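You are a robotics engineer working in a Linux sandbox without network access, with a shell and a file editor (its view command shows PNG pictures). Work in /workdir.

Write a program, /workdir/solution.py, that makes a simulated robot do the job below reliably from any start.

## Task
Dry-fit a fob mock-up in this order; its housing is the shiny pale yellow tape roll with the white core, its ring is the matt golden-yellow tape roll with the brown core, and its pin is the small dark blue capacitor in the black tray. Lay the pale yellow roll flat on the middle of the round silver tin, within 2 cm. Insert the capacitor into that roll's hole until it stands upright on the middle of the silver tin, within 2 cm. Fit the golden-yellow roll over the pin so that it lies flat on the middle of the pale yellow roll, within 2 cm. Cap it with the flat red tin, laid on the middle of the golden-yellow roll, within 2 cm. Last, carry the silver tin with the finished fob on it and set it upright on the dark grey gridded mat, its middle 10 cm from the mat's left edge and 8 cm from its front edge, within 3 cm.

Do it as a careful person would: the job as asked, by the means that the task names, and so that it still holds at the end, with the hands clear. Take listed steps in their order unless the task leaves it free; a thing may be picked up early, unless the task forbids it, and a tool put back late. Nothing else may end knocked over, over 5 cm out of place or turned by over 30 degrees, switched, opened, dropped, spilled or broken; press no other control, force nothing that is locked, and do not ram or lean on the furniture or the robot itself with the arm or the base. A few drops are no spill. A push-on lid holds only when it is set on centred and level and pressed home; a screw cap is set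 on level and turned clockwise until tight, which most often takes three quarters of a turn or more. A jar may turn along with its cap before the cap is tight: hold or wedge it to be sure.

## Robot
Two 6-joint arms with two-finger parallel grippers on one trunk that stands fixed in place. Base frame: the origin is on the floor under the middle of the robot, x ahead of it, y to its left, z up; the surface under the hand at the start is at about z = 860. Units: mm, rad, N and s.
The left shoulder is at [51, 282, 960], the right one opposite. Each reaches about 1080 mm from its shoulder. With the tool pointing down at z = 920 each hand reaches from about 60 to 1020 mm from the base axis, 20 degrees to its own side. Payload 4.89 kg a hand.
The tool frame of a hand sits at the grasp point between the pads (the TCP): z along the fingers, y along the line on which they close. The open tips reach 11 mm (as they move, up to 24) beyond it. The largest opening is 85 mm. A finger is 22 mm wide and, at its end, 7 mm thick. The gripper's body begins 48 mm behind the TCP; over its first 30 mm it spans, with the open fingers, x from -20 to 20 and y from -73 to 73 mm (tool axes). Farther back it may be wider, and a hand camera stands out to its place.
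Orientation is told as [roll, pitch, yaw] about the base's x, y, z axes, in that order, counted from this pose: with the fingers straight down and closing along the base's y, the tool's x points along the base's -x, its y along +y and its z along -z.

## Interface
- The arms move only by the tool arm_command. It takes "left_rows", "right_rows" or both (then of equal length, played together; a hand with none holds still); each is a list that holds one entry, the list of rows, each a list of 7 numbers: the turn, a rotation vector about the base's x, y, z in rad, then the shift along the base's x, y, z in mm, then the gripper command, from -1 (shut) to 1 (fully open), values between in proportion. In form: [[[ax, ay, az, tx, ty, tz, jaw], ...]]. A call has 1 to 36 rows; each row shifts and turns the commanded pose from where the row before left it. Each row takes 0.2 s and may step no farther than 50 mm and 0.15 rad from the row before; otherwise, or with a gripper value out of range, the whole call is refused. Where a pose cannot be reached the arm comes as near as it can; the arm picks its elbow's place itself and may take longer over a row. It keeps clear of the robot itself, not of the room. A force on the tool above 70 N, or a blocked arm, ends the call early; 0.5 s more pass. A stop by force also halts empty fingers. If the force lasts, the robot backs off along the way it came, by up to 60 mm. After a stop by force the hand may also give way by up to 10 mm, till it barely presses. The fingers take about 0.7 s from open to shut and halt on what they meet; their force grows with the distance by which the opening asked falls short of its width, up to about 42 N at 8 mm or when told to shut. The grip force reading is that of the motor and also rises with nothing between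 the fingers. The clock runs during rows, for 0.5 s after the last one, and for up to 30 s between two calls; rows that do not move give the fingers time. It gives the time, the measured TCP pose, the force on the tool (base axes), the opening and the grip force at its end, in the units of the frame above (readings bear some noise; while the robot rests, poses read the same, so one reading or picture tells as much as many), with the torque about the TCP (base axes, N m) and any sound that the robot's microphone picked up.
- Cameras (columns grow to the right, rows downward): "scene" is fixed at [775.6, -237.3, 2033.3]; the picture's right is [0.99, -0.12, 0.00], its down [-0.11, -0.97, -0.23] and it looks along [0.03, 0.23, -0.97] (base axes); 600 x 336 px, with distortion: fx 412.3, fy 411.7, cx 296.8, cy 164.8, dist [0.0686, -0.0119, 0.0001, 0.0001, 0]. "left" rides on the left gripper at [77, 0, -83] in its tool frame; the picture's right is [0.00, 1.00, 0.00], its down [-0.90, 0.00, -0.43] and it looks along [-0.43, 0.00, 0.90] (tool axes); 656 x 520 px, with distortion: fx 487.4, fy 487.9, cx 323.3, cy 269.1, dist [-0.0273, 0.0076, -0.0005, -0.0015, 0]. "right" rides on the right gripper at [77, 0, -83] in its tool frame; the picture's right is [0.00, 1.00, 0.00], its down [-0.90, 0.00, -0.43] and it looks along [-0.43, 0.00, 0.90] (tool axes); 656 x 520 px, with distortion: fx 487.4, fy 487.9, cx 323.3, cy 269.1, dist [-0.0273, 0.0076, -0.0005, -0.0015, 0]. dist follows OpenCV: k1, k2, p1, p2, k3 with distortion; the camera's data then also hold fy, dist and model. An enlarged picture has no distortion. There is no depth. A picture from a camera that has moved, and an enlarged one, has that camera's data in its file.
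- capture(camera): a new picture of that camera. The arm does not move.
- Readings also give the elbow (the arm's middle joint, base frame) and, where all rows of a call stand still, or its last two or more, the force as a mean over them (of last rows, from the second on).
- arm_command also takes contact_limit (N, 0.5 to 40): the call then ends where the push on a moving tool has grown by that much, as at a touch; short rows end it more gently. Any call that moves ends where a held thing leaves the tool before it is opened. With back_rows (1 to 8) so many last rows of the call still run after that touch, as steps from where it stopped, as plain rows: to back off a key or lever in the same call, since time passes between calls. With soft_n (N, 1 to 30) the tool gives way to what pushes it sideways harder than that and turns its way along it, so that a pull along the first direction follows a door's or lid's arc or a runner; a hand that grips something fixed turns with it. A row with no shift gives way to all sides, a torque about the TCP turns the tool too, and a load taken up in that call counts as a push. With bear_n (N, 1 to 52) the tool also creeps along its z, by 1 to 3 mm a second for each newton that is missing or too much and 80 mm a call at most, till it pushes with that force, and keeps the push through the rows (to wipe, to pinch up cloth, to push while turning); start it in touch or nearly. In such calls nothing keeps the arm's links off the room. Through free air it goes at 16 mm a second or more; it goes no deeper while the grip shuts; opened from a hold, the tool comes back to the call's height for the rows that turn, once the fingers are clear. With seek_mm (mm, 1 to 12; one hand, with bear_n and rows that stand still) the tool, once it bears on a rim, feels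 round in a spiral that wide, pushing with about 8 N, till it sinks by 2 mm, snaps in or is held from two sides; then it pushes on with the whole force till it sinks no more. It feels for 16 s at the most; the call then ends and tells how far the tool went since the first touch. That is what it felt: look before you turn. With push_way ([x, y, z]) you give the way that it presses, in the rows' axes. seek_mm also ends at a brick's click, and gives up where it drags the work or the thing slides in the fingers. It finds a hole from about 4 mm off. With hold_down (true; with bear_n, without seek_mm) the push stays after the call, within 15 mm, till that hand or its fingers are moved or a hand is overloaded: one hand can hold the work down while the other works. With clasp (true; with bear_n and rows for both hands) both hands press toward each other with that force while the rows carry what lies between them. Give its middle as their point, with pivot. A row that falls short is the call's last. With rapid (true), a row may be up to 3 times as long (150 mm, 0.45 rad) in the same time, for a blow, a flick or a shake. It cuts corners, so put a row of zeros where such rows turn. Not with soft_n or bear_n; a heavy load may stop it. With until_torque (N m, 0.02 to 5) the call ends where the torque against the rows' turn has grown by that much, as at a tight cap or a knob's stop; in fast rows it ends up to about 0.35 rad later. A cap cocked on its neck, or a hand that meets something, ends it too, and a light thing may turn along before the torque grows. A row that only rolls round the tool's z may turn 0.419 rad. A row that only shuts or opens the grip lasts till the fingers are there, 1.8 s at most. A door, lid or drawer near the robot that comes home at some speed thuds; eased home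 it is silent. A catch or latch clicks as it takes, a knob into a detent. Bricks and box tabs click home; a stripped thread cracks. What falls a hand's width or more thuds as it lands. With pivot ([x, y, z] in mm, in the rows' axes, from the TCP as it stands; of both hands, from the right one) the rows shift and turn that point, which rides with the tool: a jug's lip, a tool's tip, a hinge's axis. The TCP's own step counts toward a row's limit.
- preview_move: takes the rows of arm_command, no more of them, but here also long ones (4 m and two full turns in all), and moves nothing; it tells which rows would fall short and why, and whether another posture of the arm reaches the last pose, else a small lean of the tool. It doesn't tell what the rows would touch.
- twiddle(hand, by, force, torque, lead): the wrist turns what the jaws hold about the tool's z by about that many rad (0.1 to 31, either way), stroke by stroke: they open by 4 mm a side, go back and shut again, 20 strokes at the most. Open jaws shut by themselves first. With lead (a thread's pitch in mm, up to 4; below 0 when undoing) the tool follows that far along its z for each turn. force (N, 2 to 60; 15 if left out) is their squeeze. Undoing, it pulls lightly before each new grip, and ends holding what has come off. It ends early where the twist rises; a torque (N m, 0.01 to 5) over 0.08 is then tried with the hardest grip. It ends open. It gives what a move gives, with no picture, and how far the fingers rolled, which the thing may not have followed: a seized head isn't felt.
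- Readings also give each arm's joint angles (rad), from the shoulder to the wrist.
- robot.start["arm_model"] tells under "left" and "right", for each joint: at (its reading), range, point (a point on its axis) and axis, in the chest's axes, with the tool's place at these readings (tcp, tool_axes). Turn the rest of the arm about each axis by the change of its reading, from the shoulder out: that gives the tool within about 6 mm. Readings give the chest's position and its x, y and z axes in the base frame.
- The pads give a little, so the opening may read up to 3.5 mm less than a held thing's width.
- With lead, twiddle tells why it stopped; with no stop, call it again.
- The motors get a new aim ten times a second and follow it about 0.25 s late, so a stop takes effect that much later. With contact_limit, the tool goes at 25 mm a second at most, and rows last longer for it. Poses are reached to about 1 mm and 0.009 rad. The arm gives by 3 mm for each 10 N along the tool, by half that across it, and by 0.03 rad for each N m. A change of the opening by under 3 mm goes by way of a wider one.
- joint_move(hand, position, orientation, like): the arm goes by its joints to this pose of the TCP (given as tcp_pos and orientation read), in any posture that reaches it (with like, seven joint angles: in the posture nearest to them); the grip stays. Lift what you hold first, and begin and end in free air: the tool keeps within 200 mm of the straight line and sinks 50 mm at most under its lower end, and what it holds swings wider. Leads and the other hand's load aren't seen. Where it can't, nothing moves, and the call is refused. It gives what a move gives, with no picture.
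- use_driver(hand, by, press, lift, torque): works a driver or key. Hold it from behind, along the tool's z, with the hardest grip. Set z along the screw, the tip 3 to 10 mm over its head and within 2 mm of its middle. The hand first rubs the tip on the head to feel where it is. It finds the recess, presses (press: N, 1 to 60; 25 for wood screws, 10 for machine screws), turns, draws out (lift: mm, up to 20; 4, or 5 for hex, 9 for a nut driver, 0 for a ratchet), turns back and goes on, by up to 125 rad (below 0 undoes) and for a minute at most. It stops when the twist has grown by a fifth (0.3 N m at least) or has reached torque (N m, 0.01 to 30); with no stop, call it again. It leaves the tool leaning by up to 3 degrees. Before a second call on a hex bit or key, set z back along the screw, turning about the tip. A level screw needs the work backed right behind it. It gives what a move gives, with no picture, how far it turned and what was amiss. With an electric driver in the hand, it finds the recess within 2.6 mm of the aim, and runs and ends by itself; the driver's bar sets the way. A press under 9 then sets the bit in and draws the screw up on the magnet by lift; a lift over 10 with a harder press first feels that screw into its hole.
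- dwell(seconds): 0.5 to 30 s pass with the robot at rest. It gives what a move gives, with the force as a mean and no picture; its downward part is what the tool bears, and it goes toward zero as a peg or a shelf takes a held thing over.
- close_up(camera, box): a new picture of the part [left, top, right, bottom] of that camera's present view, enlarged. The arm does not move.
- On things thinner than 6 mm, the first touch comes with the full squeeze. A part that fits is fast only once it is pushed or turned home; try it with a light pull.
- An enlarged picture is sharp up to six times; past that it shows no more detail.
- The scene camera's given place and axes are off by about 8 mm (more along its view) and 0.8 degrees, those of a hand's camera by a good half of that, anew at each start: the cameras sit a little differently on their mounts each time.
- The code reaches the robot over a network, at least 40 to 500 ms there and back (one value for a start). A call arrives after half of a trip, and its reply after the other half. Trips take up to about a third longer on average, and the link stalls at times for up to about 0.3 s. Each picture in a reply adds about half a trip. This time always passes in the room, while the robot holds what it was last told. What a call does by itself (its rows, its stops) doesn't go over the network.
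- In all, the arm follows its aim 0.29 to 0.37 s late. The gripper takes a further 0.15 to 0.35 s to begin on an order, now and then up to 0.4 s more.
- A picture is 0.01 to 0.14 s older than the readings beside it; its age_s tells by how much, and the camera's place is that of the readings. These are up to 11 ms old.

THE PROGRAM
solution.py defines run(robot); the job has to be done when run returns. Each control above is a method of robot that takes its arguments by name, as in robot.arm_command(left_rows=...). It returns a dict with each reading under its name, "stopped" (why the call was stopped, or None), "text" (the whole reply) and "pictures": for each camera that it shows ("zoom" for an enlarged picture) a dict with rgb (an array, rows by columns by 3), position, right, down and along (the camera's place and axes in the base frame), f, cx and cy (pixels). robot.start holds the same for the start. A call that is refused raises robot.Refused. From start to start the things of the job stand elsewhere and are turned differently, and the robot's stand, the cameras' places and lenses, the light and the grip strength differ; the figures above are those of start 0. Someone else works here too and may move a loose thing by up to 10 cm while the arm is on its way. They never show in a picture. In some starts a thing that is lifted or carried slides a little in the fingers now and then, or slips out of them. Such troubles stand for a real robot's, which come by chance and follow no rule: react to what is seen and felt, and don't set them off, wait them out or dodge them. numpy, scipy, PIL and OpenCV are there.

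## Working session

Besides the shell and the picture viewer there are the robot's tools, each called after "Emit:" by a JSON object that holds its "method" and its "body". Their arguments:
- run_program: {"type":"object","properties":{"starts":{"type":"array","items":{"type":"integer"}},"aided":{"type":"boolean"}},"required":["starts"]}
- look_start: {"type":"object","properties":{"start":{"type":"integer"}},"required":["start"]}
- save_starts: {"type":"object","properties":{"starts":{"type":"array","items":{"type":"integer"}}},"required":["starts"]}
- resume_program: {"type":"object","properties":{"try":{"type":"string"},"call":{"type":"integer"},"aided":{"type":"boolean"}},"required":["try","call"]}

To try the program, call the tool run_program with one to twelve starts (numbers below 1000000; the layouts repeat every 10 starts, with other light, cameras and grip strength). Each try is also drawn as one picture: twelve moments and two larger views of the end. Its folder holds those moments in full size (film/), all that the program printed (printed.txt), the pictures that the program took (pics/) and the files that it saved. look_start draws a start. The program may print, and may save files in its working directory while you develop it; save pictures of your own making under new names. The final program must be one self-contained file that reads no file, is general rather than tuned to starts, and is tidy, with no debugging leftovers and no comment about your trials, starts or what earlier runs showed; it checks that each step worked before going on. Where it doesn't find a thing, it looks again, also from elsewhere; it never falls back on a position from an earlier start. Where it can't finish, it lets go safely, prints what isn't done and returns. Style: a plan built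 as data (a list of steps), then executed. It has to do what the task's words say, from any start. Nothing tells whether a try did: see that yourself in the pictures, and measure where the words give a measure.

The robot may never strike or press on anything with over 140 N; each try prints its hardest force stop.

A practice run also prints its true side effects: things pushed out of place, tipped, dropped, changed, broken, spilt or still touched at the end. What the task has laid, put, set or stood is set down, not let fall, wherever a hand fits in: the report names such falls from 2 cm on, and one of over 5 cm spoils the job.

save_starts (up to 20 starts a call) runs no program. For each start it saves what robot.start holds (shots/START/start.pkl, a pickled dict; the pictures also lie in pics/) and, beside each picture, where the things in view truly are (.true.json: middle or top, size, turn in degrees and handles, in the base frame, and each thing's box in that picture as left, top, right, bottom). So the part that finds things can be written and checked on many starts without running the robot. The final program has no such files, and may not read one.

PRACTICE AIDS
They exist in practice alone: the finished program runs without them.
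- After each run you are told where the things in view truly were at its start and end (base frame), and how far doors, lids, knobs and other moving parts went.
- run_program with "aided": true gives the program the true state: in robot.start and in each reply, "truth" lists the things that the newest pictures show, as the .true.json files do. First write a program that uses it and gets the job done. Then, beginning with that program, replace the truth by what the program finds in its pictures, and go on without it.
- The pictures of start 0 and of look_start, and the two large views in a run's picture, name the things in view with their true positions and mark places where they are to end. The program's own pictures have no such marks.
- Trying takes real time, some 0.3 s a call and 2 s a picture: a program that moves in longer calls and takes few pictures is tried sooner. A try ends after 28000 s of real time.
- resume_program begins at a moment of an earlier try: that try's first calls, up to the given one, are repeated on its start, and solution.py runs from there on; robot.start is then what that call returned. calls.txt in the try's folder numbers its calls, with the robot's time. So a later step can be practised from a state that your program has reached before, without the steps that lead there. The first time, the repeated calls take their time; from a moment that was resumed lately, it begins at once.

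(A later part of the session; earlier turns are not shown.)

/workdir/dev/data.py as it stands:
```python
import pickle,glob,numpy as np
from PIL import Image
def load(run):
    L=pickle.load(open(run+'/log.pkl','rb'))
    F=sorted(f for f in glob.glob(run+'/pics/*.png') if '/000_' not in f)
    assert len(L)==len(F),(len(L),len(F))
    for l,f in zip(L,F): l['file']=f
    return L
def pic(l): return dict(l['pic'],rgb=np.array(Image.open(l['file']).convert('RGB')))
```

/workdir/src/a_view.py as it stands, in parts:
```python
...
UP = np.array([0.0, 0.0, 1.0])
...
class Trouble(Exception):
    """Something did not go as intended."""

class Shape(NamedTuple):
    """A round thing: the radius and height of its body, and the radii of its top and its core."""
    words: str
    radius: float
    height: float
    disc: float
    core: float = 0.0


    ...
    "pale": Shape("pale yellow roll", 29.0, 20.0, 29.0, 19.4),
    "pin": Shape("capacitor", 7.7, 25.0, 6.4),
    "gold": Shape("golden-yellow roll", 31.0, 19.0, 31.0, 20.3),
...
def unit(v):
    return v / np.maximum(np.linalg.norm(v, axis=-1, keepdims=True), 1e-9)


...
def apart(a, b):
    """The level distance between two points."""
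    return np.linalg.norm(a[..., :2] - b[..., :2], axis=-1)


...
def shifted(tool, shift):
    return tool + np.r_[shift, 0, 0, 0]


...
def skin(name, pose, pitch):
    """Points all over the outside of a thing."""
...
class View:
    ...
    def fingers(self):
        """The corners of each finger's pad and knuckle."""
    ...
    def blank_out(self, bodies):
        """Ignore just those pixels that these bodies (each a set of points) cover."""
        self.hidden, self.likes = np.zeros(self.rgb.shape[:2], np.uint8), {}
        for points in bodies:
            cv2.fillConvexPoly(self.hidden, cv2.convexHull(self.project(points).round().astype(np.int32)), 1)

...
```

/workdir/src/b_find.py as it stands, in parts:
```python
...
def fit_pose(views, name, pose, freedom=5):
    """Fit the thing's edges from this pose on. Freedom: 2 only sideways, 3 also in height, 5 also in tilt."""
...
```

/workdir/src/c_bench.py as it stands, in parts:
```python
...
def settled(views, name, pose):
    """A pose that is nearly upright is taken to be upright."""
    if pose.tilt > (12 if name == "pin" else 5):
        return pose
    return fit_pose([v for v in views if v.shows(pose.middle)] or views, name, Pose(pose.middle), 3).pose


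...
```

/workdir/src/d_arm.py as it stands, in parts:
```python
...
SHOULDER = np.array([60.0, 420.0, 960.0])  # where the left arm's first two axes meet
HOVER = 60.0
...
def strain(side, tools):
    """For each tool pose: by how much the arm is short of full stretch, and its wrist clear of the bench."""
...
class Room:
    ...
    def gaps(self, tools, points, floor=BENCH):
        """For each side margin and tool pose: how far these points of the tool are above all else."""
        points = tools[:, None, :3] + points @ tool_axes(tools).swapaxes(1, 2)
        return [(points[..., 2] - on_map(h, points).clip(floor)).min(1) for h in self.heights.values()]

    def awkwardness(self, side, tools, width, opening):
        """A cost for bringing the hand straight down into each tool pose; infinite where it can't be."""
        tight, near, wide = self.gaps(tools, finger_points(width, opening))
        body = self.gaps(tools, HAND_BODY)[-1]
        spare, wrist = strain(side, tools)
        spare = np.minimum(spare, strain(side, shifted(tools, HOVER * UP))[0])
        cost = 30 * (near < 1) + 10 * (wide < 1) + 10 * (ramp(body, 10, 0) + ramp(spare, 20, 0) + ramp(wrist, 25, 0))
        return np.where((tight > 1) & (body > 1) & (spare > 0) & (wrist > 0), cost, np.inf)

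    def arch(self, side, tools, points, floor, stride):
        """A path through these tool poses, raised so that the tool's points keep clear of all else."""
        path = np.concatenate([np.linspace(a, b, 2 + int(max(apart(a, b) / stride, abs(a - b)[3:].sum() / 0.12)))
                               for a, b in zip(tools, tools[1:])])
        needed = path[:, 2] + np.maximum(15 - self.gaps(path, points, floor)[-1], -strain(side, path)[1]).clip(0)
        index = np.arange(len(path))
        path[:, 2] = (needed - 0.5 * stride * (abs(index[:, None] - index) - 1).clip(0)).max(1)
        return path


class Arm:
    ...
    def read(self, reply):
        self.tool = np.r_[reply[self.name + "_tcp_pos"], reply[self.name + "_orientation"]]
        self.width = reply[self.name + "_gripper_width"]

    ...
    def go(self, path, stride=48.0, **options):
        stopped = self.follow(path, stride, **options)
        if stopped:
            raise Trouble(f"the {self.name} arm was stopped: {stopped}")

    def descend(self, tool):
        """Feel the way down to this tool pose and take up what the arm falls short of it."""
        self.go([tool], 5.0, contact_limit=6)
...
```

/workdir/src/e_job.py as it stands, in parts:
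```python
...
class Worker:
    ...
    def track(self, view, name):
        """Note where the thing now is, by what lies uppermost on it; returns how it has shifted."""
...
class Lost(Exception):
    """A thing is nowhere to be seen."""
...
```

```bash
cd /workdir && cat src/e_job.py; cat dev/build.py dev/wrap.py dev/lib.py dev/acc.py
```

```text
# ---------------------------------------------------------------------------- looking and handling

# Overlapping views of the bench within reach, for each hand: x, y, height over the bench, yaw in degrees.
SWEEP = {"right": [(620, -420, 240, 0), (700, -330, 180, 70), (620, -170, 240, 0), (700, -200, 160, -70)],
         "left": [(620, 300, 240, 0), (700, 230, 180, -70), (620, 30, 240, 0), (700, 100, 160, 70)]}


class Worker:
    """Both arms at the bench; one of them works at a time."""

    def __init__(self, robot):
        self.arms = [Arm(robot, name) for name in SWEEP]
        self.bench = Bench()
        self.focus = None

    def travel(self, arm, tool, opening=FULL_OPENING):
        """Bring the empty hand to this tool pose, with the other one out of its way."""
        room = Room(self.bench.heights([]))
        points = np.concatenate([finger_points(0, FULL_OPENING), HAND_BODY])
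        others = [(other, other.home) for other in self.arms if other is not arm and apart(other.tool, other.home) > 10]
        arm.opening = opening
        for mover, end in others + [(arm, tool)]:
            path = room.arch(mover.side, [mover.tool, end], points, BENCH + 40, 40.0)
            mover.go([*path, path[-1]])

    def look_at(self, point, height, yaw=0.0, past=-30.0):
        """A view of the point, from as near to it as either arm comes."""
        wanted = np.r_[point[:2] + past * heading(yaw)[:2], BENCH + height, 0, 0, yaw]
        for back, arm in itertools.product(range(0, 600, 20), sorted(self.arms, key=lambda a: apart(a.tool, point))):
            tool = shifted(wanted, back * unit((arm.home[:3] - point) * [1, 1, 0]))
            if strain(arm.side, tool[None])[0] > 5:
                self.travel(arm, tool)
                return arm.look()
        raise Trouble("no arm can look there")

    def look_around(self, point):
        """See anew what lies near this point, from three sides."""
        views = [self.look_at(point, 160, yaw, past) for yaw, past in ((-1.1, -40), (1.1, -40), (0, 35))]
        self.bench.note_fixtures(views)
        self.bench.note_things(views)

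    def sweep(self, wanted):
        """Look over the whole bench, from other places too if need be, till the wanted things are found."""
        seen = {arm: [] for arm in self.arms}
        for offset in ((0, 0, 0), (70, 40, 30), (-60, -60, -20)):
            views, calibrated = [], True
            for arm in self.arms:
                for x, y, height, yaw in SWEEP[arm.name]:
                    self.travel(arm, shifted(np.array([x, y, BENCH + height, 0, 0, np.radians(yaw)]), offset))
                    views.append(arm.look())
                    seen[arm].append(views[-1])
                calibrated &= arm.mount.any() or arm.calibrate(seen[arm])
            if calibrated:
                self.bench.note_fixtures(views)
                self.bench.note_things(views)
                if self.bench.mat and all(name in self.bench.poses for name in wanted):
                    return True
        return False

    def where(self, name):
        if name not in self.bench.poses and not self.sweep([name]):
            raise Lost(f"the {SHAPES[name].words} is not to be found")
        return self.bench.poses[name]

    def track(self, view, name):
        """Note where the thing now is, by what lies uppermost on it; returns how it has shifted."""
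        top = (self.bench.riders(name) + [name])[0] if name == "silver" else name
        pose = locate(view, top, self.bench.poses[top])
        if not pose:
            raise Trouble(f"the {SHAPES[top].words} is not seen where it should be")
        shift = pose.middle - self.bench.poses[top].middle
        self.bench.shift(top, shift)
        return shift

    def load(self, name):
        """The thing and what goes along with it."""
        return [name] + (self.bench.riders(name) if name == "silver" else [])

    def choose(self, name, foot, via):
        """A grip, and where it takes the thing: to this foot if it can, else to a free spot on the way."""
        pose, spot = self.bench.poses[name], self.bench.free_spot(name)
        room = Room(self.bench.heights(self.load(name)))
        targets = [(upright(name, foot), via)] if foot is not None else []
        targets.append((upright(name, spot), []))
        if name == "pin" and pose.tilt > 30:  # laid with its top toward the robot, it can be stood up
            targets.append((Pose(spot + SHAPES[name].radius * UP, heading(np.pi)), []))
        options = grips(self.arms, room, name, pose)
        options = sorted((grip for arm in self.arms for grip in [g for g in options if g.arm is arm][:40]),
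                         key=lambda grip: grip.cost)
        for (target, corners), grip in itertools.product(targets, options):
            if route(room, grip, name, pose, target, corners):
                return grip, target, corners
        return None

    def take(self, name, foot, via):
        """Close the fingers on the thing, following it if it is moved meanwhile; None if there is no way."""
        for _ in range(6):
            self.focus = self.bench.poses[name].middle
            choice = self.choose(name, foot, via)
            if not choice:
                return None
            _, arm, tool, width, opening = choice[0]
            self.travel(arm, shifted(tool, HOVER * UP), opening)
            shift = self.track(arm.look(), name)
            if np.linalg.norm(shift) > 3:
                continue
            arm.descend(shifted(tool, shift))
            if np.linalg.norm(self.track(arm.look(), name)) > 3:
                arm.rise(HOVER)
                continue
            arm.grip(width - 2.5)
            if name != "red":  # a hard squeeze could pop its lid
                arm.grip(0)
            if abs(arm.width - width) > 4.5:
                raise Trouble(f"the fingers did not close on the {SHAPES[name].words}")
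            arm.holding = True
            return choice
        raise Trouble(f"the {SHAPES[name].words} does not keep still")

    def bear(self, arm, name, path, **options):
        """Carry the held thing along this path and note where that takes it; returns why it was stopped."""
        load, start = self.load(name), arm.tool
        stopped = arm.follow(path, **options)
        for thing in load:
            self.bench.poses[thing] = self.bench.poses[thing].carried(start, arm.tool)
        self.focus = self.bench.poses[name].middle
        return stopped

    def check_hold(self, grip, name):
        """See that the thing is still held, and how it sits in the fingers; returns the view."""
        poses, view = self.bench.poses, grip.arm.look()
        if grip.arm.width < grip.width - (1.8 if name == "red" else 5):
            grip.arm.holding = False
            raise Trouble(f"the {SHAPES[name].words} has slipped out of the fingers")
        if name == "silver":
            top = (self.bench.riders(name) + [name])[0]
            fit = locate_held(view, top, poses[top], 3)
            if not fit.good or np.linalg.norm(fit.pose.middle - poses[top].middle) > 11:
                raise Trouble("the silver tin or the fob on it has shifted in the fingers")
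            return view
        fit = locate_held(view, name, poses[name])
        if fit.good:
            askew = fit.pose.axis @ poses[name].axis < np.cos(np.radians(2 if SHAPES[name].core else 6))
            poses[name] = Pose(fit.pose.middle, fit.pose.axis if askew else poses[name].axis)
        return view

    def check_base(self, view, name, base):
        """See, past the held thing, whether its base is still there; returns how that has shifted."""
        view.blank_out(view.fingers() + [skin(name, self.bench.poses[name], 3.0)])
        fit = fit_pose([view], base, self.bench.poses[base], 2)
        if fit.good and apart(fit.pose.middle, self.bench.poses[base].middle) < 3:
            return np.zeros(3)
        return self.track(view, base)

    def bring(self, grip, name, target, via=(), base=None):
        """Carry the held thing to its target, set it down and draw the hand up."""
        arm, poses = grip.arm, self.bench.poses
        for attempt in range(8):
            room = Room(self.bench.heights(self.load(name)))
            way = route(room, grip._replace(tool=arm.tool), name, poses[name], target, () if attempt else via)
            if not way:
                raise Trouble(f"the {SHAPES[name].words} cannot be brought to its place in this grip")
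            path, rest = way
            if attempt and apart(arm.tool, rest) < 3 and np.abs(arm.tool - rest)[3:].max() < 0.1:
                self.bear(arm, name, [np.r_[rest[:2], arm.tool[2], rest[3:]], shifted(rest, -8 * UP)],
                          stride=2.0, contact_limit=3)
                if arm.tool[2] - rest[2] < {"pin": 9, "silver": 12}.get(name, 4):
                    arm.grip(release(name, grip))
                    arm.holding = False
                    for thing in self.load(name)[::-1]:
                        axis = UP if poses[thing].tilt < 10 else poses[thing].axis
                        poses[thing] = Pose(poses[thing].middle + (target.middle - poses[name].middle) * UP, axis)
                    arm.rise(HOVER)
                    return
                path = path[-1:]
            legs = np.array_split(path, (len(path) + 1) // 2) if name == "silver" else (path[:1], path[1:])
            for leg in legs if attempt == 0 else [path]:
                stopped = self.bear(arm, name, leg, stride=12.0 if len(leg) < 3 else 24.0)
                view = self.check_hold(grip, name)
                if stopped:
                    raise Trouble(f"the {SHAPES[name].words} was stopped on its way: {stopped}")
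            if base:
                target = Pose(target.middle + self.check_base(view, name, base), target.axis)
        raise Trouble(f"the {SHAPES[name].words} does not go down into its place")

    def move(self, name, foot=None, via=(), base=None, clear_way=True):
        """Set the thing upright with its foot here, over its base; else take it a stage nearer to that.

        With no foot given it is set aside on a free spot.
        """
        origin = self.where(name).middle
        taken = self.take(name, foot, via)
        if not taken:
            near = [(apart(pose.middle, origin), other) for other, pose in self.bench.poses.items()
                    if other not in self.load(name) + ["silver"] and apart(pose.middle, origin) < 90]
            if not (near and clear_way):
                raise Trouble(f"no hand can get at the {SHAPES[name].words}")
            return self.move(min(near)[1], clear_way=False)
        grip, target, corners = taken
        direct = foot is not None and apart(target.middle, foot) < 0.01
        try:
            self.bring(grip, name, target, corners, base if direct else None)
        except Trouble:
            if grip.arm.holding and direct and name != "silver":
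                self.bring(grip, name, upright(name, self.bench.free_spot(name)))
                self.focus = foot
            raise
        if name == "silver" or target.tilt > 1:
            self.look_around(target.middle)
        else:
            self.track(self.look_at(target.middle, target.middle[2] - BENCH + 85, grip.arm.tool[5], 10), name)
        if foot is None:
            self.look_around(origin)

    def let_go(self):
        """Set down whatever is held, right where it is, and draw the hands up."""
        for arm in self.arms:
            if arm.holding:
                lowest = Room(np.full(MAP_SHAPE, BENCH)).gaps(arm.tool[None], finger_points(arm.width, arm.width))[0][0]
                arm.follow([shifted(arm.tool, -lowest * UP)], 2.0, contact_limit=3)
                arm.holding = False
            if arm.tool[2] < BENCH + 130:
                arm.grip(max(arm.opening, arm.width + 20))
                arm.rise(BENCH + 130 - arm.tool[2])

    def retire(self):
        self.let_go()
        self.travel(self.arms[0], self.arms[0].home)


class Lost(Exception):
    """A thing is nowhere to be seen."""


# ---------------------------------------------------------------------------- the plan

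class Step(NamedTuple):
    """A thing is to stand upright on its base: within limit of its place in the end, within aim when set."""
    words: str
    action: Callable
    thing: str
    base: str
    limit: float
    aim: float
    centred_on: tuple = ()
    from_front_and_left: tuple = ()

    def place(self, bench):
        if self.base == "mat":
            return bench.mat.point(self.from_front_and_left[0], -self.from_front_and_left[1], BENCH + MAT_THICKNESS)
        return bench.poses[self.base].middle + SHAPES[self.base].height / 2 * UP

    def holds(self, bench, within):
        if self.thing not in bench.poses or not (bench.mat if self.base == "mat" else self.base in bench.poses):
            return False
        pose, place = bench.poses[self.thing], self.place(bench)
        return pose.tilt < 8 and apart(pose.middle, place) < within and abs(bench.foot(self.thing) - place[2]) < 6


def fit_part(worker, step):
    """Add the step's part to the fob, once all that doesn't yet belong there is off it."""
    bench, tin = worker.bench, worker.where("silver")
    if bench.on_mat(tin.middle, SHAPES["silver"].radius):
        return worker.move("silver")
    fitted = [earlier.thing for earlier in PLAN[:PLAN.index(step) + 1]]
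    in_the_way = bench.riders("silver") + (bench.riders(step.thing) if step.thing in bench.poses else [])
    for name in in_the_way:
        if name not in fitted + ["silver"]:
            return worker.move(name)
    worker.where(step.thing)
    if all(name in bench.poses for name in (step.base, *step.centred_on)):
        middle = np.mean([bench.poses[name].middle for name in step.centred_on], 0)
        worker.move(step.thing, np.r_[middle[:2], step.place(bench)[2]], base=step.centred_on[0])


def carry_tin(worker, step):
    """Carry the tin with the fob to its place, coming onto the mat over its front edge."""
    bench = worker.bench
    bench.note_fixtures([worker.look_at(bench.mat.point(0, 0, BENCH), 240, past=-110)])
    place, tin = step.place(bench), bench.poses["silver"].middle
    gate = upright("silver", place).middle - (step.from_front_and_left[0] + 40) * heading(bench.mat.yaw)
    try:
        worker.move("silver", place, [] if bench.on_mat(tin, 45) and apart(tin, place) < 130 else [gate])
    except Trouble:
        if any(arm.holding for arm in worker.arms):  # after a jolt the pin has to be seen again
            bench.poses.pop("pin", None)
        raise


PLAN = [
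    Step("lay the pale yellow roll on the silver tin", fit_part, "pale", "silver", 20, 7, ("silver",)),
    Step("stand the capacitor in that roll's hole", fit_part, "pin", "silver", 20, 15, ("pale",)),
    Step("fit the golden-yellow roll over the pin", fit_part, "gold", "pale", 20, 7, ("pale", "pin")),
    Step("cap the fob with the red tin", fit_part, "red", "gold", 20, 8, ("gold",)),
    Step("carry the silver tin to the mat", carry_tin, "silver", "mat", 30, 20, from_front_and_left=(80, 100)),
]
MOST_MOVES, MOST_TROUBLES = 40, 12


def undone(bench):
    """The steps that don't hold, with a margin for the error of measuring."""
    return [step for step in PLAN if not step.holds(bench, step.limit - 4)]


def execute(worker):
    """Work on the first step that doesn't hold, until all do."""
    if not worker.sweep(SHAPES) and not worker.bench.mat:
        raise Lost("the bench with the gridded mat is not to be made out")
    troubles, rattled = 0, False
    for _ in range(MOST_MOVES):
        try:
            if rattled:
                worker.let_go()
                worker.look_around(worker.focus)
                rattled = False
            if not undone(worker.bench):
                return
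            step = next(step for step in PLAN if not step.holds(worker.bench, step.aim))
            print("Step:", step.words)
            step.action(worker, step)
        except Trouble as trouble:
            print("Trouble:", trouble)
            troubles, rattled = troubles + 1, worker.focus is not None
            if troubles == MOST_TROUBLES:
                return


def run(robot):
    worker = Worker(robot)
    try:
        execute(worker)
    except (Lost, Trouble, robot.Refused) as reason:
        print("Giving up:", reason)
    try:
        worker.retire()
    except (Trouble, robot.Refused) as reason:
        print("The hands could not be drawn fully back:", reason)
    left = undone(worker.bench)
    print("Not done: " + "; ".join(step.words for step in left) if left else "All steps are done.")
import glob,sys
core=''.join(open(f).read() for f in sorted(glob.glob('/workdir/src/[a-z]_*.py')))
mode=sys.argv[1] if len(sys.argv)>1 else 'final'
if mode!='final':
    faults=open(f'/workdir/dev/{mode}.py').read().replace('\n','\n    ') if mode!='dev' else 'pass'
    core+=open('/workdir/dev/wrap.py').read().replace('FAULTS',faults)
compile(core,'s','exec'); open('/workdir/solution.py','w').write(core); print(mode,core.count('\n'),'lines')


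# ======== development wrapper
import pickle, contextlib, traceback, time, sys
np.set_printoptions(precision=1, suppress=True, linewidth=200)
_N=dict(pale='heat tape roll',silver='alcohol pad tin',pin='capacitor',gold='insulating tape',red='flux tin',lid='flux tin lid',mat='gridded bench mat',tray='antistatic tray')
_T={}; _log=[]; _last={}; _S=dict(calls=0)
class _Proxy:
    def __init__(s,r): s.r=r; s.start=r.start; s.Refused=r.Refused; s.note(r.start)
    def note(s,r):
        for t in r.get('truth',[]):
            for k,n in _N.items():
                if t['name']==n:
                    _T[k]=t; v=(t['centre'],t['tilt'])
                    if _last.get(k)!=v: print('        truth',k,*v); _last[k]=v
    def capture(s,**k):
        _S['calls']+=1; r=s.r.capture(**k); s.note(r); _S['pic']=dict(r['pictures'][k['camera']],rgb=None); return r
    def arm_command(s,**k):
        _S['calls']+=1; r=s.r.arm_command(**k); h='left' if 'left_rows' in k else 'right'
        extra=[e for e in r['text'].split('chest axes')[1].split('\n')[1:] if e.strip()]
        print('   ',_S['calls'],r['clock'],h[0],len(k[h+'_rows'][0]),r[h+'_tcp_pos'],np.degrees(r[h+'_orientation']).round(),'w',r[h+'_gripper_width'],r[h+'_grasp_force'],'F',r[h+'_wrist_force'],(r['stopped'] or '')[:60],*[e[:80] for e in extra if 'heard' in e])
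        s.note(r); return r
def _patch():
    g=globals(); look=Arm.look
    def look2(a):
        v=look(a); v.n=len(_log); _log.append(dict(cam=a.name,pic=_S['pic'],tool=a.tool,width=a.width,truth=dict(_T),call=_S['calls'],arm=a)); print('      look',v.n); return v
    Arm.look=look2
    def show(f): return None if f is None or f[0] is None else (f'{f.pose.middle} t{f.pose.tilt:.0f} e{f.edges:.2f} c{f.colours:.2f}' if isinstance(f,Fit) else f'{f.middle} t{f.tilt:.0f}')
    depth=[0]
    for fn in ('fit_pose','search','locate_held'):
        def mk(fn,f):
            def w(v,name,*a):
                depth[0]+=1; r=f(v,name,*a); depth[0]-=1
                if not depth[0]: print('      ',fn,name,a[1:],show(r))
                return r
            return w
        g[fn]=mk(fn,g[fn])
    nt=Bench.note_things
    def nt2(b,v): nt(b,v); print('  KNOWN',{k:show(p) for k,p in b.poses.items()},'mat',b.mat and b.mat.origin,'tray',b.tray and b.tray.origin)
    Bench.note_things=nt2
    ch=Worker.choose
    def ch2(w,name,*a):
        t=time.process_time(); r=ch(w,name,*a); print('  CHOOSE',name,r and (r[0].arm.name,f'cost {r[0].cost:.0f} {r[0].tool[:3]} {np.degrees(r[0].tool[3:])} open {r[0].opening:.0f} ->',show(r[1])),f'{time.process_time()-t:.1f}s'); return r
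    Worker.choose=ch2
    FAULTS
_run=run
def run(robot):
    with open('out.txt','w') as f, contextlib.redirect_stdout(f):
        _S['seed']=int(abs(sum(robot.start['left_tcp_pos'])+sum(robot.start['pictures']['scene']['position']))*10) if 'scene' in robot.start.get('pictures',{}) else 0
        _patch()
        try: _run(_Proxy(robot))
        except Exception: print('CRASH',traceback.format_exc())
    for l in _log: a=l.pop('arm'); l['mount']=a.mount; l['bench']=a.bench_colour
    pickle.dump(_log,open('log.pkl','wb'))
    print(''.join(l[:110].rstrip()+'\n' for l in open('out.txt') if l[0]!=' ' and not l.startswith('Step'))[-500:])
import sys,glob,pickle,time,numpy as np,cv2
sys.path.insert(0,'/workdir/dev')
from data import load,pic
from PIL import Image
for f in sorted(glob.glob('/workdir/src/[a-z]_*.py')): exec(compile(open(f).read(),f,'exec'))
np.set_printoptions(precision=2,suppress=True,linewidth=200)
M=pickle.load(open('/workdir/dev/M.pkl','rb'))
BAD={('runs/003_start7','right'),('runs/005_start5','right'),('runs/005_start6','right')}
def full(run,l,raw=False):
    m,b=(np.zeros(6),np.zeros(3)) if raw else M[run,l['cam']]
    if m is None or (run,l['cam']) in BAD: return None
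    h=l['cam']; r=l['read']
    return View(pic(l),np.r_[r[h+'_tcp_pos'],r[h+'_orientation']],r[h+'_gripper_width'],m,b)
def true_mid(T,k):
    t=T[k]; c=np.array(t['centre'],float)
    if t['tilt']<8: c[2]=t['foot_top_z'][0]+SHAPES[k].height/2
    return c
def grid(ims,cols,out='/tmp/m.png',scale=1):
    ims=[np.clip(i,0,255).astype(np.uint8) for i in ims]; ims=[np.dstack([i]*3) if i.ndim==2 else i for i in ims]
    h=max(i.shape[0] for i in ims); w=max(i.shape[1] for i in ims); rows=(len(ims)+cols-1)//cols
    W=np.zeros((h*rows,w*cols,3),np.uint8)
    for k,i in enumerate(ims): W[h*(k//cols):h*(k//cols)+i.shape[0],w*(k%cols):w*(k%cols)+i.shape[1]]=i
    if scale!=1: W=cv2.resize(W,None,fx=scale,fy=scale,interpolation=cv2.INTER_AREA)
    Image.fromarray(W).save(out)
def overlay(v,k,pose,size=220,base=None,wide=1.35):
    half=np.hypot(SHAPES[k].radius,SHAPES[k].height/2)*wide/v.pixel_size(pose.middle); Z=size/2/half
    c=v.project(pose.middle); A=np.array([[Z,0,(half-c[0])*Z],[0,Z,(half-c[1])*Z]],float)
    im=cv2.warpAffine(v.rgb if base is None else base,A,(size,)*2,flags=cv2.INTER_CUBIC).clip(0,255).astype(np.uint8)
    e=Edges(v,k,pose,1.0)
    for p in v.project(pose.middle+e.arms): cv2.circle(im,tuple(int(round(x)) for x in A@np.r_[p,1]),1,(0,255,0),-1)
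    for p in e.pixels[e.clear]: cv2.circle(im,tuple(int(round(x)) for x in A@np.r_[p,1]),1,(255,0,0),-1)
    return im
def likeim(v,k):
    L=np.nan_to_num(v.likeness(k),nan=.3); return np.dstack([L[...,0],0*L[...,0],L[...,1]])*255
def LOG(run):
    run=run if run.startswith('runs/') else 'runs/'+run.replace('s','_start'); return load(run)
def VIEW(l): return View(pic(l),l['tool'],l['width'],l['mount'],l['bench'])
import sys,re,glob,numpy as np
np.set_printoptions(precision=2,suppress=True,linewidth=200)
off=dict(pin=-2.5,red=.9,gold=.5,silver=.5,pale=0); S={}
for f in sorted(sum((glob.glob(f'runs/{a}*/out.txt') for a in sys.argv[1:]),[])):
    T={}; z=0
    for l in open(f):
        m=re.match(r'\s+truth (\w+) \[(.*)\] (\d+)',l)
        if m: T[m[1]]=(np.array(eval(m[2])),int(m[3]))
        m=re.match(r'\s+\d+ [\d.]+ [lr] \d+ \[(.*?)\] \[(.*?)\]',l)
        if m: z=eval(m[1])[2]; lean=abs(float(m[2].split()[1]))
        m=re.match(r'\s+(fit_pose|locate_held) (\w+) (\(.*?\)) \[(.*)\] t(\d+) e(\S+) c(\S+)',l)
        if m and m[2] in T:
            c,t=T[m[2]]; d=np.array(m[4].split(),float)-c-[0,0,off[m[2]]]
            if np.linalg.norm(d)<25 and float(m[6])>0: S.setdefault((m[2],m[1][:6],m[3],'lean' if lean>40 else '','low' if z-c[2]<33 else 'high'),[]).append(np.r_[np.hypot(*d[:2]),d[2],int(m[5])-t,float(m[6]),float(m[7])])
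print('dxy dz dtilt e c: median | worst')
for k,v in sorted(S.items()):
    v=np.array(v); print(*k,len(v),np.median(v,0),np.r_[np.abs(v[:,:3]).max(0),v[:,3:].min(0)])
```

```bash
cd /workdir && grep -n -v "^        truth" runs/011_start22/out.txt | cut -c1-170 | sed -n 30,110p
```

```text
38:Step: lay the pale yellow roll on the silver tin
39:  CHOOSE pale ('left', 'cost 4 [726.2  -9.6 883.9] [  0.   0. -30.] open 83 ->', '[719.1  82.6 893. ] t0') 0.1s
40:    19 44.1 l 17 [726.1, -10.9, 950.0] [ -0.  -0. -30.] w 85.0 0.0 F [0.0, -0.7, 0.0] 
41:      look 8
42:       fit_pose pale () [726.5 -10.3 869.4] t0 e0.92 c0.98
43:       fit_pose pale (2,) [726.1 -10.  870.6] t0 e0.88 c0.99
44:    21 48.0 l 14 [725.3, -10.0, 883.6] [ -0.  -0. -30.] w 85.0 0.0 F [-0.5, -0.1, -0.3] 
45:      look 9
46:       fit_pose pale () [726.3 -10.1 870. ] t0 e0.81 c0.82
47:       fit_pose pale (2,) [726.  -10.  870.6] t0 e0.75 c0.82
48:    23 50.0 l 1 [724.3, -9.9, 884.1] [ -0.  -0. -30.] w 57.8 9.8 F [0.1, 0.9, 0.8] 
50:    24 51.8 l 1 [724.3, -9.9, 884.2] [ -0.  -0. -30.] w 57.8 39.6 F [-0.4, -0.1, 2.2] 
51:    25 53.4 l 4 [726.3, -9.7, 921.2] [ -0.  -0. -30.] w 57.8 39.8 F [0.2, 0.1, -1.1] 
53:      look 10
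54:       locate_held pale () [727.6 -11.4 907.2] t0 e0.78 c0.61
55:    27 55.7 l 5 [717.8, 82.1, 923.3] [  0.  -0. -30.] w 57.8 39.7 F [-0.5, -0.3, 0.6] 
57:      look 11
58:       locate_held pale () [719.3  81.  909.1] t0 e0.81 c0.71
59:       fit_pose silver (2,) [719.2  82.8 871.5] t0 e0.79 c0.78
60:    29 59.1 l 14 [717.2, 84.6, 907.0] [ -0.  -0. -30.] w 57.8 40.0 F [0.3, 0.4, 0.3] stopped in row 11 (left hand): the force on the tool changed
62:    30 60.5 l 1 [717.2, 84.6, 907.0] [ -0.  -0. -30.] w 74.6 0.1 F [0.0, 0.5, -1.3] 
63:    31 62.3 l 5 [715.6, 84.1, 967.3] [ -0.  -0. -30.] w 74.6 0.1 F [-0.7, 0.1, -0.2] 
64:    32 63.8 l 3 [728.7, 77.8, 977.6] [ -0.   0. -30.] w 85.2 0.0 F [-0.1, 0.3, -0.3] 
65:      look 12
66:       fit_pose pale () [718.5  83.  892.6] t0 e0.98 c0.94
67:       fit_pose pale (2,) [718.3  83.  893. ] t0 e0.98 c0.95
68:Step: stand the capacitor in that roll's hole
69:  CHOOSE pin ('left', 'cost 2 [769.3 280.  905. ] [0. 0. 0.] open 40 ->', '[718.3  83.  895.5] t0') 0.1s
70:    34 67.4 l 8 [768.9, 279.0, 968.2] [ 0. -0.  0.] w 40.2 0.0 F [0.1, 0.3, -0.6] 
71:      look 13
72:       fit_pose pin () [769.6 279.8 875.4] t0 e1.00 c0.99
73:       fit_pose pin (2,) [769.2 279.8 876.3] t0 e1.00 c0.98
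74:    36 71.3 l 13 [768.8, 281.5, 904.4] [0. 0. 0.] w 40.2 0.1 F [0.0, 0.5, -0.4] 
75:    37 72.3 l 1 [769.7, 279.7, 904.2] [0. 0. 0.] w 40.2 0.0 F [0.9, -0.1, -0.8] 
76:    38 73.3 l 1 [769.6, 279.9, 905.2] [-0.  0.  0.] w 40.2 0.1 F [-0.1, -0.5, 0.5] 
77:      look 14
78:       fit_pose pin () [769.8 279.8 876. ] t0 e0.98 c0.92
79:       fit_pose pin (2,) [769.5 279.8 876.3] t0 e0.98 c0.93
80:    40 75.2 l 1 [769.6, 279.8, 905.3] [-0.  0. -0.] w 15.5 7.0 F [-1.1, -0.3, 0.1] 
82:    41 76.6 l 1 [769.6, 279.8, 905.3] [-0.  0. -0.] w 15.5 43.0 F [0.4, -0.5, -0.2] 
83:    42 78.0 l 3 [769.2, 279.3, 935.9] [-0.  0. -0.] w 15.5 42.8 F [-0.3, 0.0, 0.7] 
85:      look 15
86:       locate_held pin () [769.7 279.3 905.7] t1 e0.91 c0.82
87:    44 81.3 l 11 [718.2, 82.8, 960.5] [-0.  0. -0.] w 15.5 42.6 F [0.4, 0.5, -0.5] 
89:      look 16
90:       locate_held pin () [719.9  82.8 929.2] t1 e0.92 c0.75
91:       fit_pose pale (2,) [718.3  83.2 893. ] t0 e0.96 c0.98
92:    46 86.4 l 22 [717.1, 83.6, 927.3] [-0.  0. -0.] w 15.5 43.3 F [0.3, -0.6, 0.2] stopped in row 20 (left hand): the force on the tool changed
94:    47 87.8 l 1 [717.1, 83.6, 927.3] [-0.  0. -0.] w 21.0 0.1 F [0.7, 0.5, 0.2] 
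96:    48 89.6 l 5 [717.3, 83.7, 987.3] [-0. -0. -0.] w 21.0 0.1 F [-0.1, 0.4, 0.4] 
97:    49 92.2 l 3 [727.9, 82.8, 987.4] [-0.  0. -0.] w 85.2 0.1 F [0.3, 0.4, 0.0] 
98:      look 17
99:       fit_pose pin () [717.8  83.4 891.8] t2 e0.89 c0.85
100:       fit_pose pin (2,) [716.4  83.1 895.5] t0 e0.83 c0.84
101:Step: fit the golden-yellow roll over the pin
102:  CHOOSE gold ('right', 'cost 3 [ 706.7 -209.3  881.9] [0. 0. 0.] open 85 ->', '[717.4  83.  912.5] t0') 0.1s
103:    51 96.1 l 13 [428.7, 398.8, 1098.9] [ 0. -0.  0.] w 85.2 0.0 F [0.7, -0.6, 1.1] 
104:    52 99.2 r 11 [705.0, -208.4, 958.6] [-0.  0.  0.] w 85.3 0.0 F [0.5, 0.4, -1.0] 
105:      look 18
106:       fit_pose gold () [ 706.7 -209.4  869.6] t1 e0.94 c0.92
107:       fit_pose gold (2,) [ 706.6 -209.4  869.6] t0 e0.94 c0.93
108:    54 103.5 r 16 [708.7, -210.6, 883.2] [-0. -0.  0.] w 85.3 0.1 F [0.7, 0.9, -0.4] 
109:    55 104.5 r 1 [706.5, -209.6, 882.0] [ 0. -0. -0.] w 85.3 0.0 F [-0.3, 0.0, 0.1] 
110:      look 19
111:       fit_pose gold () [ 706.8 -209.4  869.4] t0 e0.96 c0.88
112:       fit_pose gold (2,) [ 706.7 -209.5  869.6] t0 e0.94 c0.89
113:    57 106.4 r 1 [706.7, -209.5, 880.8] [ 0. -0. -0.] w 61.2 6.8 F [0.6, 0.3, -0.3] 
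115:    58 107.8 r 1 [706.7, -209.6, 881.3] [ 0. -0. -0.] w 61.2 38.9 F [0.2, -0.2, 0.1] 
116:    59 109.2 r 3 [706.1, -209.7, 916.3] [ 0. -0. -0.] w 61.2 39.5 F [0.2, -0.2, -0.1] 
118:      look 20
119:       locate_held gold () [ 705.7 -209.   904.7] t0 e0.94 c0.73
120:    61 113.3 r 15 [716.1, 83.6, 944.6] [ 0. -0. -0.] w 61.2 39.5 F [0.3, 0.6, -0.9] 
122:      look 21
123:       locate_held gold () [716.1  84.1 933.5] t0 e0.91 c0.56
124:       fit_pose pale (2,) [718.8  83.8 893. ] t0 e1.00 c0.80
125:    63 117.2 r 16 [718.9, 82.2, 924.1] [ 0. -0. -0.] w 61.2 39.8 F [0.0, 0.1, 0.9] stopped in row 15 (right hand): the force on the tool change
127:    64 118.6 r 1 [718.9, 82.2, 924.1] [ 0. -0. -0.] w 78.0 0.0 F [-0.1, 0.9, -0.4] 
128:    65 120.4 r 5 [718.9, 82.0, 983.5] [ 0. -0. -0.] w 78.0 0.1 F [1.0, -0.2, -0.5] 
129:    66 121.8 r 3 [727.3, 82.3, 998.1] [-0. -0. -0.] w 84.9 0.0 F [0.3, -0.1, 0.3] 
130:      look 22
131:       fit_pose gold () [719.   82.8 912.5] t0 e0.94 c0.96
```

```bash
cd /workdir && grep -n "" runs/011_start22/out.txt | cut -c1-150 | sed -n 133,185p
```

```text
133:Step: cap the fob with the red tin
134:  CHOOSE red ('right', 'cost 4 [ 749.5 -289.4  886.3] [0. 0. 0.] open 71 ->', '[719.   82.8 926.9] t0') 0.1s
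135:    68 125.8 r 12 [748.9, -288.9, 949.7] [0. 0. 0.] w 71.1 0.1 F [-0.1, -0.2, -1.2] 
136:      look 23
137:       fit_pose red () [ 749.1 -289.6  864.8] t1 e0.96 c0.99
138:       fit_pose red (2,) [ 749.2 -289.6  864.6] t0 e0.95 c0.99
139:    70 129.5 r 13 [748.9, -290.8, 887.4] [ 0. -0.  0.] w 71.1 0.1 F [0.3, -0.1, 0.3] 
140:    71 130.5 r 1 [748.7, -289.5, 886.4] [-0. -0. -0.] w 71.1 0.0 F [0.6, -0.1, 0.8] 
141:      look 24
142:       fit_pose red () [ 749.5 -289.6  864.8] t1 e0.94 c0.98
143:       fit_pose red (2,) [ 749.8 -289.6  864.6] t0 e0.74 c0.99
144:    73 132.4 r 1 [748.7, -289.6, 886.4] [-0. -0. -0.] w 46.7 11.2 F [0.3, 0.3, 0.0] 
145:    74 133.8 r 3 [749.4, -289.7, 920.6] [-0. -0. -0.] w 46.7 10.6 F [0.7, -0.6, 0.2] 
146:        truth red [751.0, -290.0, 899.0] 0
147:        truth lid [751.0, -290.0, 901.0] 0
148:      look 25
149:       locate_held red () [ 751.  -289.1  898.2] t2 e0.87 c0.87
150:    76 138.7 r 19 [717.5, 83.0, 964.9] [-0.  0. -0.] w 46.7 11.0 F [-0.1, -0.4, -0.3] 
151:        truth red [719.0, 83.0, 943.0] 0
152:        truth lid [719.0, 83.0, 945.0] 0
153:        truth red [719.0, 83.0, 943.0] 1
154:        truth lid [719.0, 83.0, 946.0] 1
155:      look 26
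156:       locate_held red () [719.9  83.9 941.6] t1 e0.81 c0.83
157:       fit_pose gold (2,) [718.8  82.8 912.5] t0 e0.84 c0.91
158:    78 142.4 r 13 [717.4, 82.7, 948.3] [-1. -0. -0.] w 46.7 10.8 F [0.3, -0.4, 1.7] stopped in row 13 (right hand): the force on the tool change
159:        truth pin [717.0, 84.0, 898.0] 0
160:        truth red [719.0, 83.0, 926.0] 0
161:        truth lid [719.0, 83.0, 929.0] 0
162:    79 143.8 r 1 [717.4, 82.7, 948.3] [-1. -0. -0.] w 61.4 0.1 F [0.1, -0.6, 0.8] 
163:    80 145.6 r 5 [717.5, 81.4, 1007.4] [-1. -0. -0.] w 61.4 0.0 F [0.1, 0.1, 0.0] 
164:    81 147.1 r 3 [728.2, 83.9, 1012.7] [ 0.  0. -0.] w 85.2 0.1 F [-0.4, 0.0, 0.4] 
165:      look 27
166:       fit_pose red () [718.   83.  926.9] t2 e0.87 c0.93
167:       fit_pose red (2,) [718.   83.  926.9] t0 e0.83 c0.95
168:Step: carry the silver tin to the mat
169:    83 151.6 r 17 [429.4, -401.4, 1100.2] [ 0. -0. -0.] w 85.2 0.0 F [0.3, -0.4, 0.9] 
170:    84 154.8 l 12 [759.8, 210.7, 1099.1] [0. 0. 0.] w 85.2 0.0 F [0.4, -0.1, -0.4] 
171:      look 28
172:  CHOOSE silver ('left', 'cost -172 [724.6  90.1 879.8] [ 0. 66. 54.] open 85 ->', '[950.  112.  873.5] t0') 0.1s
173:    86 161.5 l 20 [724.7, 91.5, 968.0] [-1. 66. 53.] w 85.2 0.1 F [-0.4, 0.2, -0.4] 
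174:      look 29
175:       fit_pose red () [719.   83.3 928.2] t1 e0.95 c0.88
176:       fit_pose red (2,) [718.5  82.8 926.9] t0 e0.73 c0.94
177:    88 166.4 l 18 [723.9, 88.5, 880.0] [-1. 66. 53.] w 85.2 0.1 F [0.5, 0.5, 1.5] 
178:    89 167.4 l 1 [725.2, 90.6, 878.5] [ 1. 66. 55.] w 85.2 0.2 F [0.2, 0.2, 0.8] 
179:    90 168.4 l 1 [724.8, 89.4, 880.1] [ 0. 66. 54.] w 85.2 0.0 F [0.7, -0.2, 0.5] 
180:      look 30
181:       fit_pose red () [718.   82.6 926.5] t1 e0.80 c0.86
182:       fit_pose red (2,) [718.   82.6 926.9] t0 e0.57 c0.86
183:    92 170.3 l 1 [724.8, 89.4, 880.2] [ 0. 66. 54.] w 60.0 8.6 F [0.3, 0.4, 0.2] 
184:        truth pin [717.0, 83.0, 898.0] 0
185:        truth gold [720.0, 82.0, 912.0] 0
```

```bash
cd /workdir && python3 - <<'EOF'
import re
def sub(f,a,b):
    s=open(f).read(); assert s.count(a)==1,(f,a,s.count(a)); open(f,'w').write(s.replace(a,b))
# 1 check_base
sub('src/e_job.py','''        view.blank_out(view.fingers() + [skin(name, self.bench.poses[name], 3.0)])
        fit = fit_pose([view], base, self.bench.poses[base], 2)
        if fit.good and apart(fit.pose.middle, self.bench.poses[base].middle) < 3:
            return np.zeros(3)
        return self.track(view, base)
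''','''        poses = self.bench.poses
        view.blank_out(view.fingers() + [skin(name, poses[name], 3.0)])
        fit = fit_pose([view], base, poses[base], 2)
        if (fit.good or fit.edges > 0.7 and fit.colours > 0.05) and apart(fit.pose.middle, poses[base].middle) < 3:
            return np.zeros(3)
        held = poses.pop(name)
        try:
            return self.track(view, base)
        finally:
            poses[name] = held
''')
# 2 arch
sub('src/d_arm.py','''        """A path through these tool poses, raised so that the tool's points keep clear of all else."""
        path = np.concatenate([np.linspace(a, b, 2 + int(max(apart(a, b) / stride, abs(a - b)[3:].sum() / 0.12)))
                               for a, b in zip(tools, tools[1:])])
        needed = path[:, 2] + np.maximum(15 - self.gaps(path, points, floor)[-1], -strain(side, path)[1]).clip(0)
        index = np.arange(len(path))
        path[:, 2] = (needed - 0.5 * stride * (abs(index[:, None] - index) - 1).clip(0)).max(1)
        return path
''','''        """A path through these tool poses, raised to keep the tool's points clear and drawn in to stay in reach."""
        low = np.concatenate([np.linspace(a, b, 2 + int(max(apart(a, b) / stride, abs(a - b)[3:].sum() / 0.12)))
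                              for a, b in zip(tools, tools[1:])])
        index = np.arange(len(low))
        for _ in range(15):
            needed = low[:, 2] + np.maximum(15 - self.gaps(low, points, floor)[-1], -strain(side, low)[1]).clip(0)
            path = low.copy()
            path[:, 2] = (needed - 0.5 * stride * (abs(index[:, None] - index) - 1).clip(0)).max(1)
            far = 1 + np.flatnonzero(strain(side, path)[0][1:-1] < 2)
            if not len(far):
                break
            low[far, :2] += 10 * unit(SHOULDER[:2] * [1, side] - low[far, :2])
        return path
''')
sub('src/d_arm.py','''        spare = np.minimum(spare, strain(side, shifted(tools, HOVER * UP))[0])''','''        spare = np.minimum(spare, strain(side, shifted(tools, 1.5 * HOVER * UP))[0])''')
sub('src/d_arm.py','''(body > 1) & (spare > 0) & (wrist > 0)''','''(body > 1) & (spare > 3) & (wrist > 0)''')
sub('src/d_arm.py','''            raise Trouble(f"the {self.name} arm was stopped: {stopped}")
''','''            raise Trouble(f"the {self.name} arm was stopped: {stopped}")
        if np.linalg.norm(self.tool[:3] - path[-1][:3]) > 10:
            raise Trouble(f"the {self.name} arm fell short of its aim")
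''')
# 5 red tilt
sub('src/c_bench.py','''    if pose.tilt > (12 if name == "pin" else 5):''','''    if pose.tilt > {"pin": 12, "red": 10}.get(name, 5):''')
# 6 pin
sub('src/a_view.py','''Shape("capacitor", 7.7, 25.0, 6.4)''','''Shape("capacitor", 7.8, 25.0, 6.25)''')
# Lost
sub('src/e_job.py','''class Lost(Exception):
    """A thing is nowhere to be seen."""


''','')
sub('src/a_view.py','''class Shape(NamedTuple):''','''class Lost(Exception):
    """A thing is nowhere to be seen."""


class Shape(NamedTuple):''')
EOF
grep -n "" runs/011_start22/out.txt | grep -v "truth" | cut -c1-150 | sed -n '175,300p' | grep -E "Step|Trouble|CHOOSE|KNOWN|look" | head -60
```

```text
273:      look 38
288:      look 39
290:      look 40
292:      look 41
298:  KNOWN {'red': '[948.3 111.6 929.5] t5', 'gold': '[949.5 112.2 914.5] t0', 'pin': '[947.5 110.6 897.5] t0', 'pale': '[949.  111.9 895. ] t0', 'si
299:Step: carry the silver tin to the mat
301:      look 42
302:  CHOOSE silver ('left', 'cost -171 [949.  121.2 881.8] [ 0. 66. 96.] open 85 ->', '[948.   52.  873.5] t0') 0.1s
304:      look 43
309:      look 44
322:      look 45
331:      look 46
348:      look 47
350:      look 48
352:      look 49
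359:  KNOWN {'red': '[946.7  52.2 928.4] t0', 'gold': '[947.5  53.2 914.5] t0', 'pin': '[945.4  51.8 897.5] t0', 'pale': '[947.   52.9 895. ] t0', 'si
360:Step: carry the silver tin to the mat
362:      look 50
363:  CHOOSE silver ('left', 'cost -167 [948.   62.1 881.8] [ 0. 66. 90.] open 85 ->', '[950.  112.  873.5] t0') 0.1s
365:      look 51
368:Trouble: the red tin is not seen where it should be
370:      look 52
372:      look 53
374:      look 54
381:  KNOWN {'red': '[946.2  51.9 929.2] t0', 'gold': '[947.5  53.2 914.5] t0', 'pin': '[945.4  51.8 897.5] t0', 'pale': '[947.   52.9 895. ] t0', 'si
382:Step: carry the silver tin to the mat
384:      look 55
385:  CHOOSE silver ('left', 'cost -167 [948.   62.1 881.8] [ 0. 66. 90.] open 85 ->', '[950.  112.  873.5] t0') 0.1s
387:      look 56
390:Trouble: the red tin is not seen where it should be
392:      look 57
394:      look 58
396:      look 59
403:  KNOWN {'red': '[946.2  51.9 928.9] t0', 'gold': '[947.5  53.2 914.5] t0', 'pin': '[945.4  51.8 897.5] t0', 'pale': '[947.   52.9 895. ] t0', 'si
404:Step: carry the silver tin to the mat
406:      look 60
407:  CHOOSE silver ('left', 'cost -167 [948.   62.1 881.8] [ 0. 66. 90.] open 85 ->', '[950.  112.  873.5] t0') 0.1s
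409:      look 61
412:Trouble: the red tin is not seen where it should be
414:      look 62
416:      look 63
418:      look 64
425:  KNOWN {'red': '[946.1  51.8 929.2] t0', 'gold': '[947.5  53.2 914.5] t0', 'pin': '[945.4  51.8 897.5] t0', 'pale': '[947.   52.9 895. ] t0', 'si
426:Step: carry the silver tin to the mat
428:      look 65
429:  CHOOSE silver ('left', 'cost -167 [948.   62.1 881.8] [ 0. 66. 90.] open 85 ->', '[950.  112.  873.5] t0') 0.1s
```

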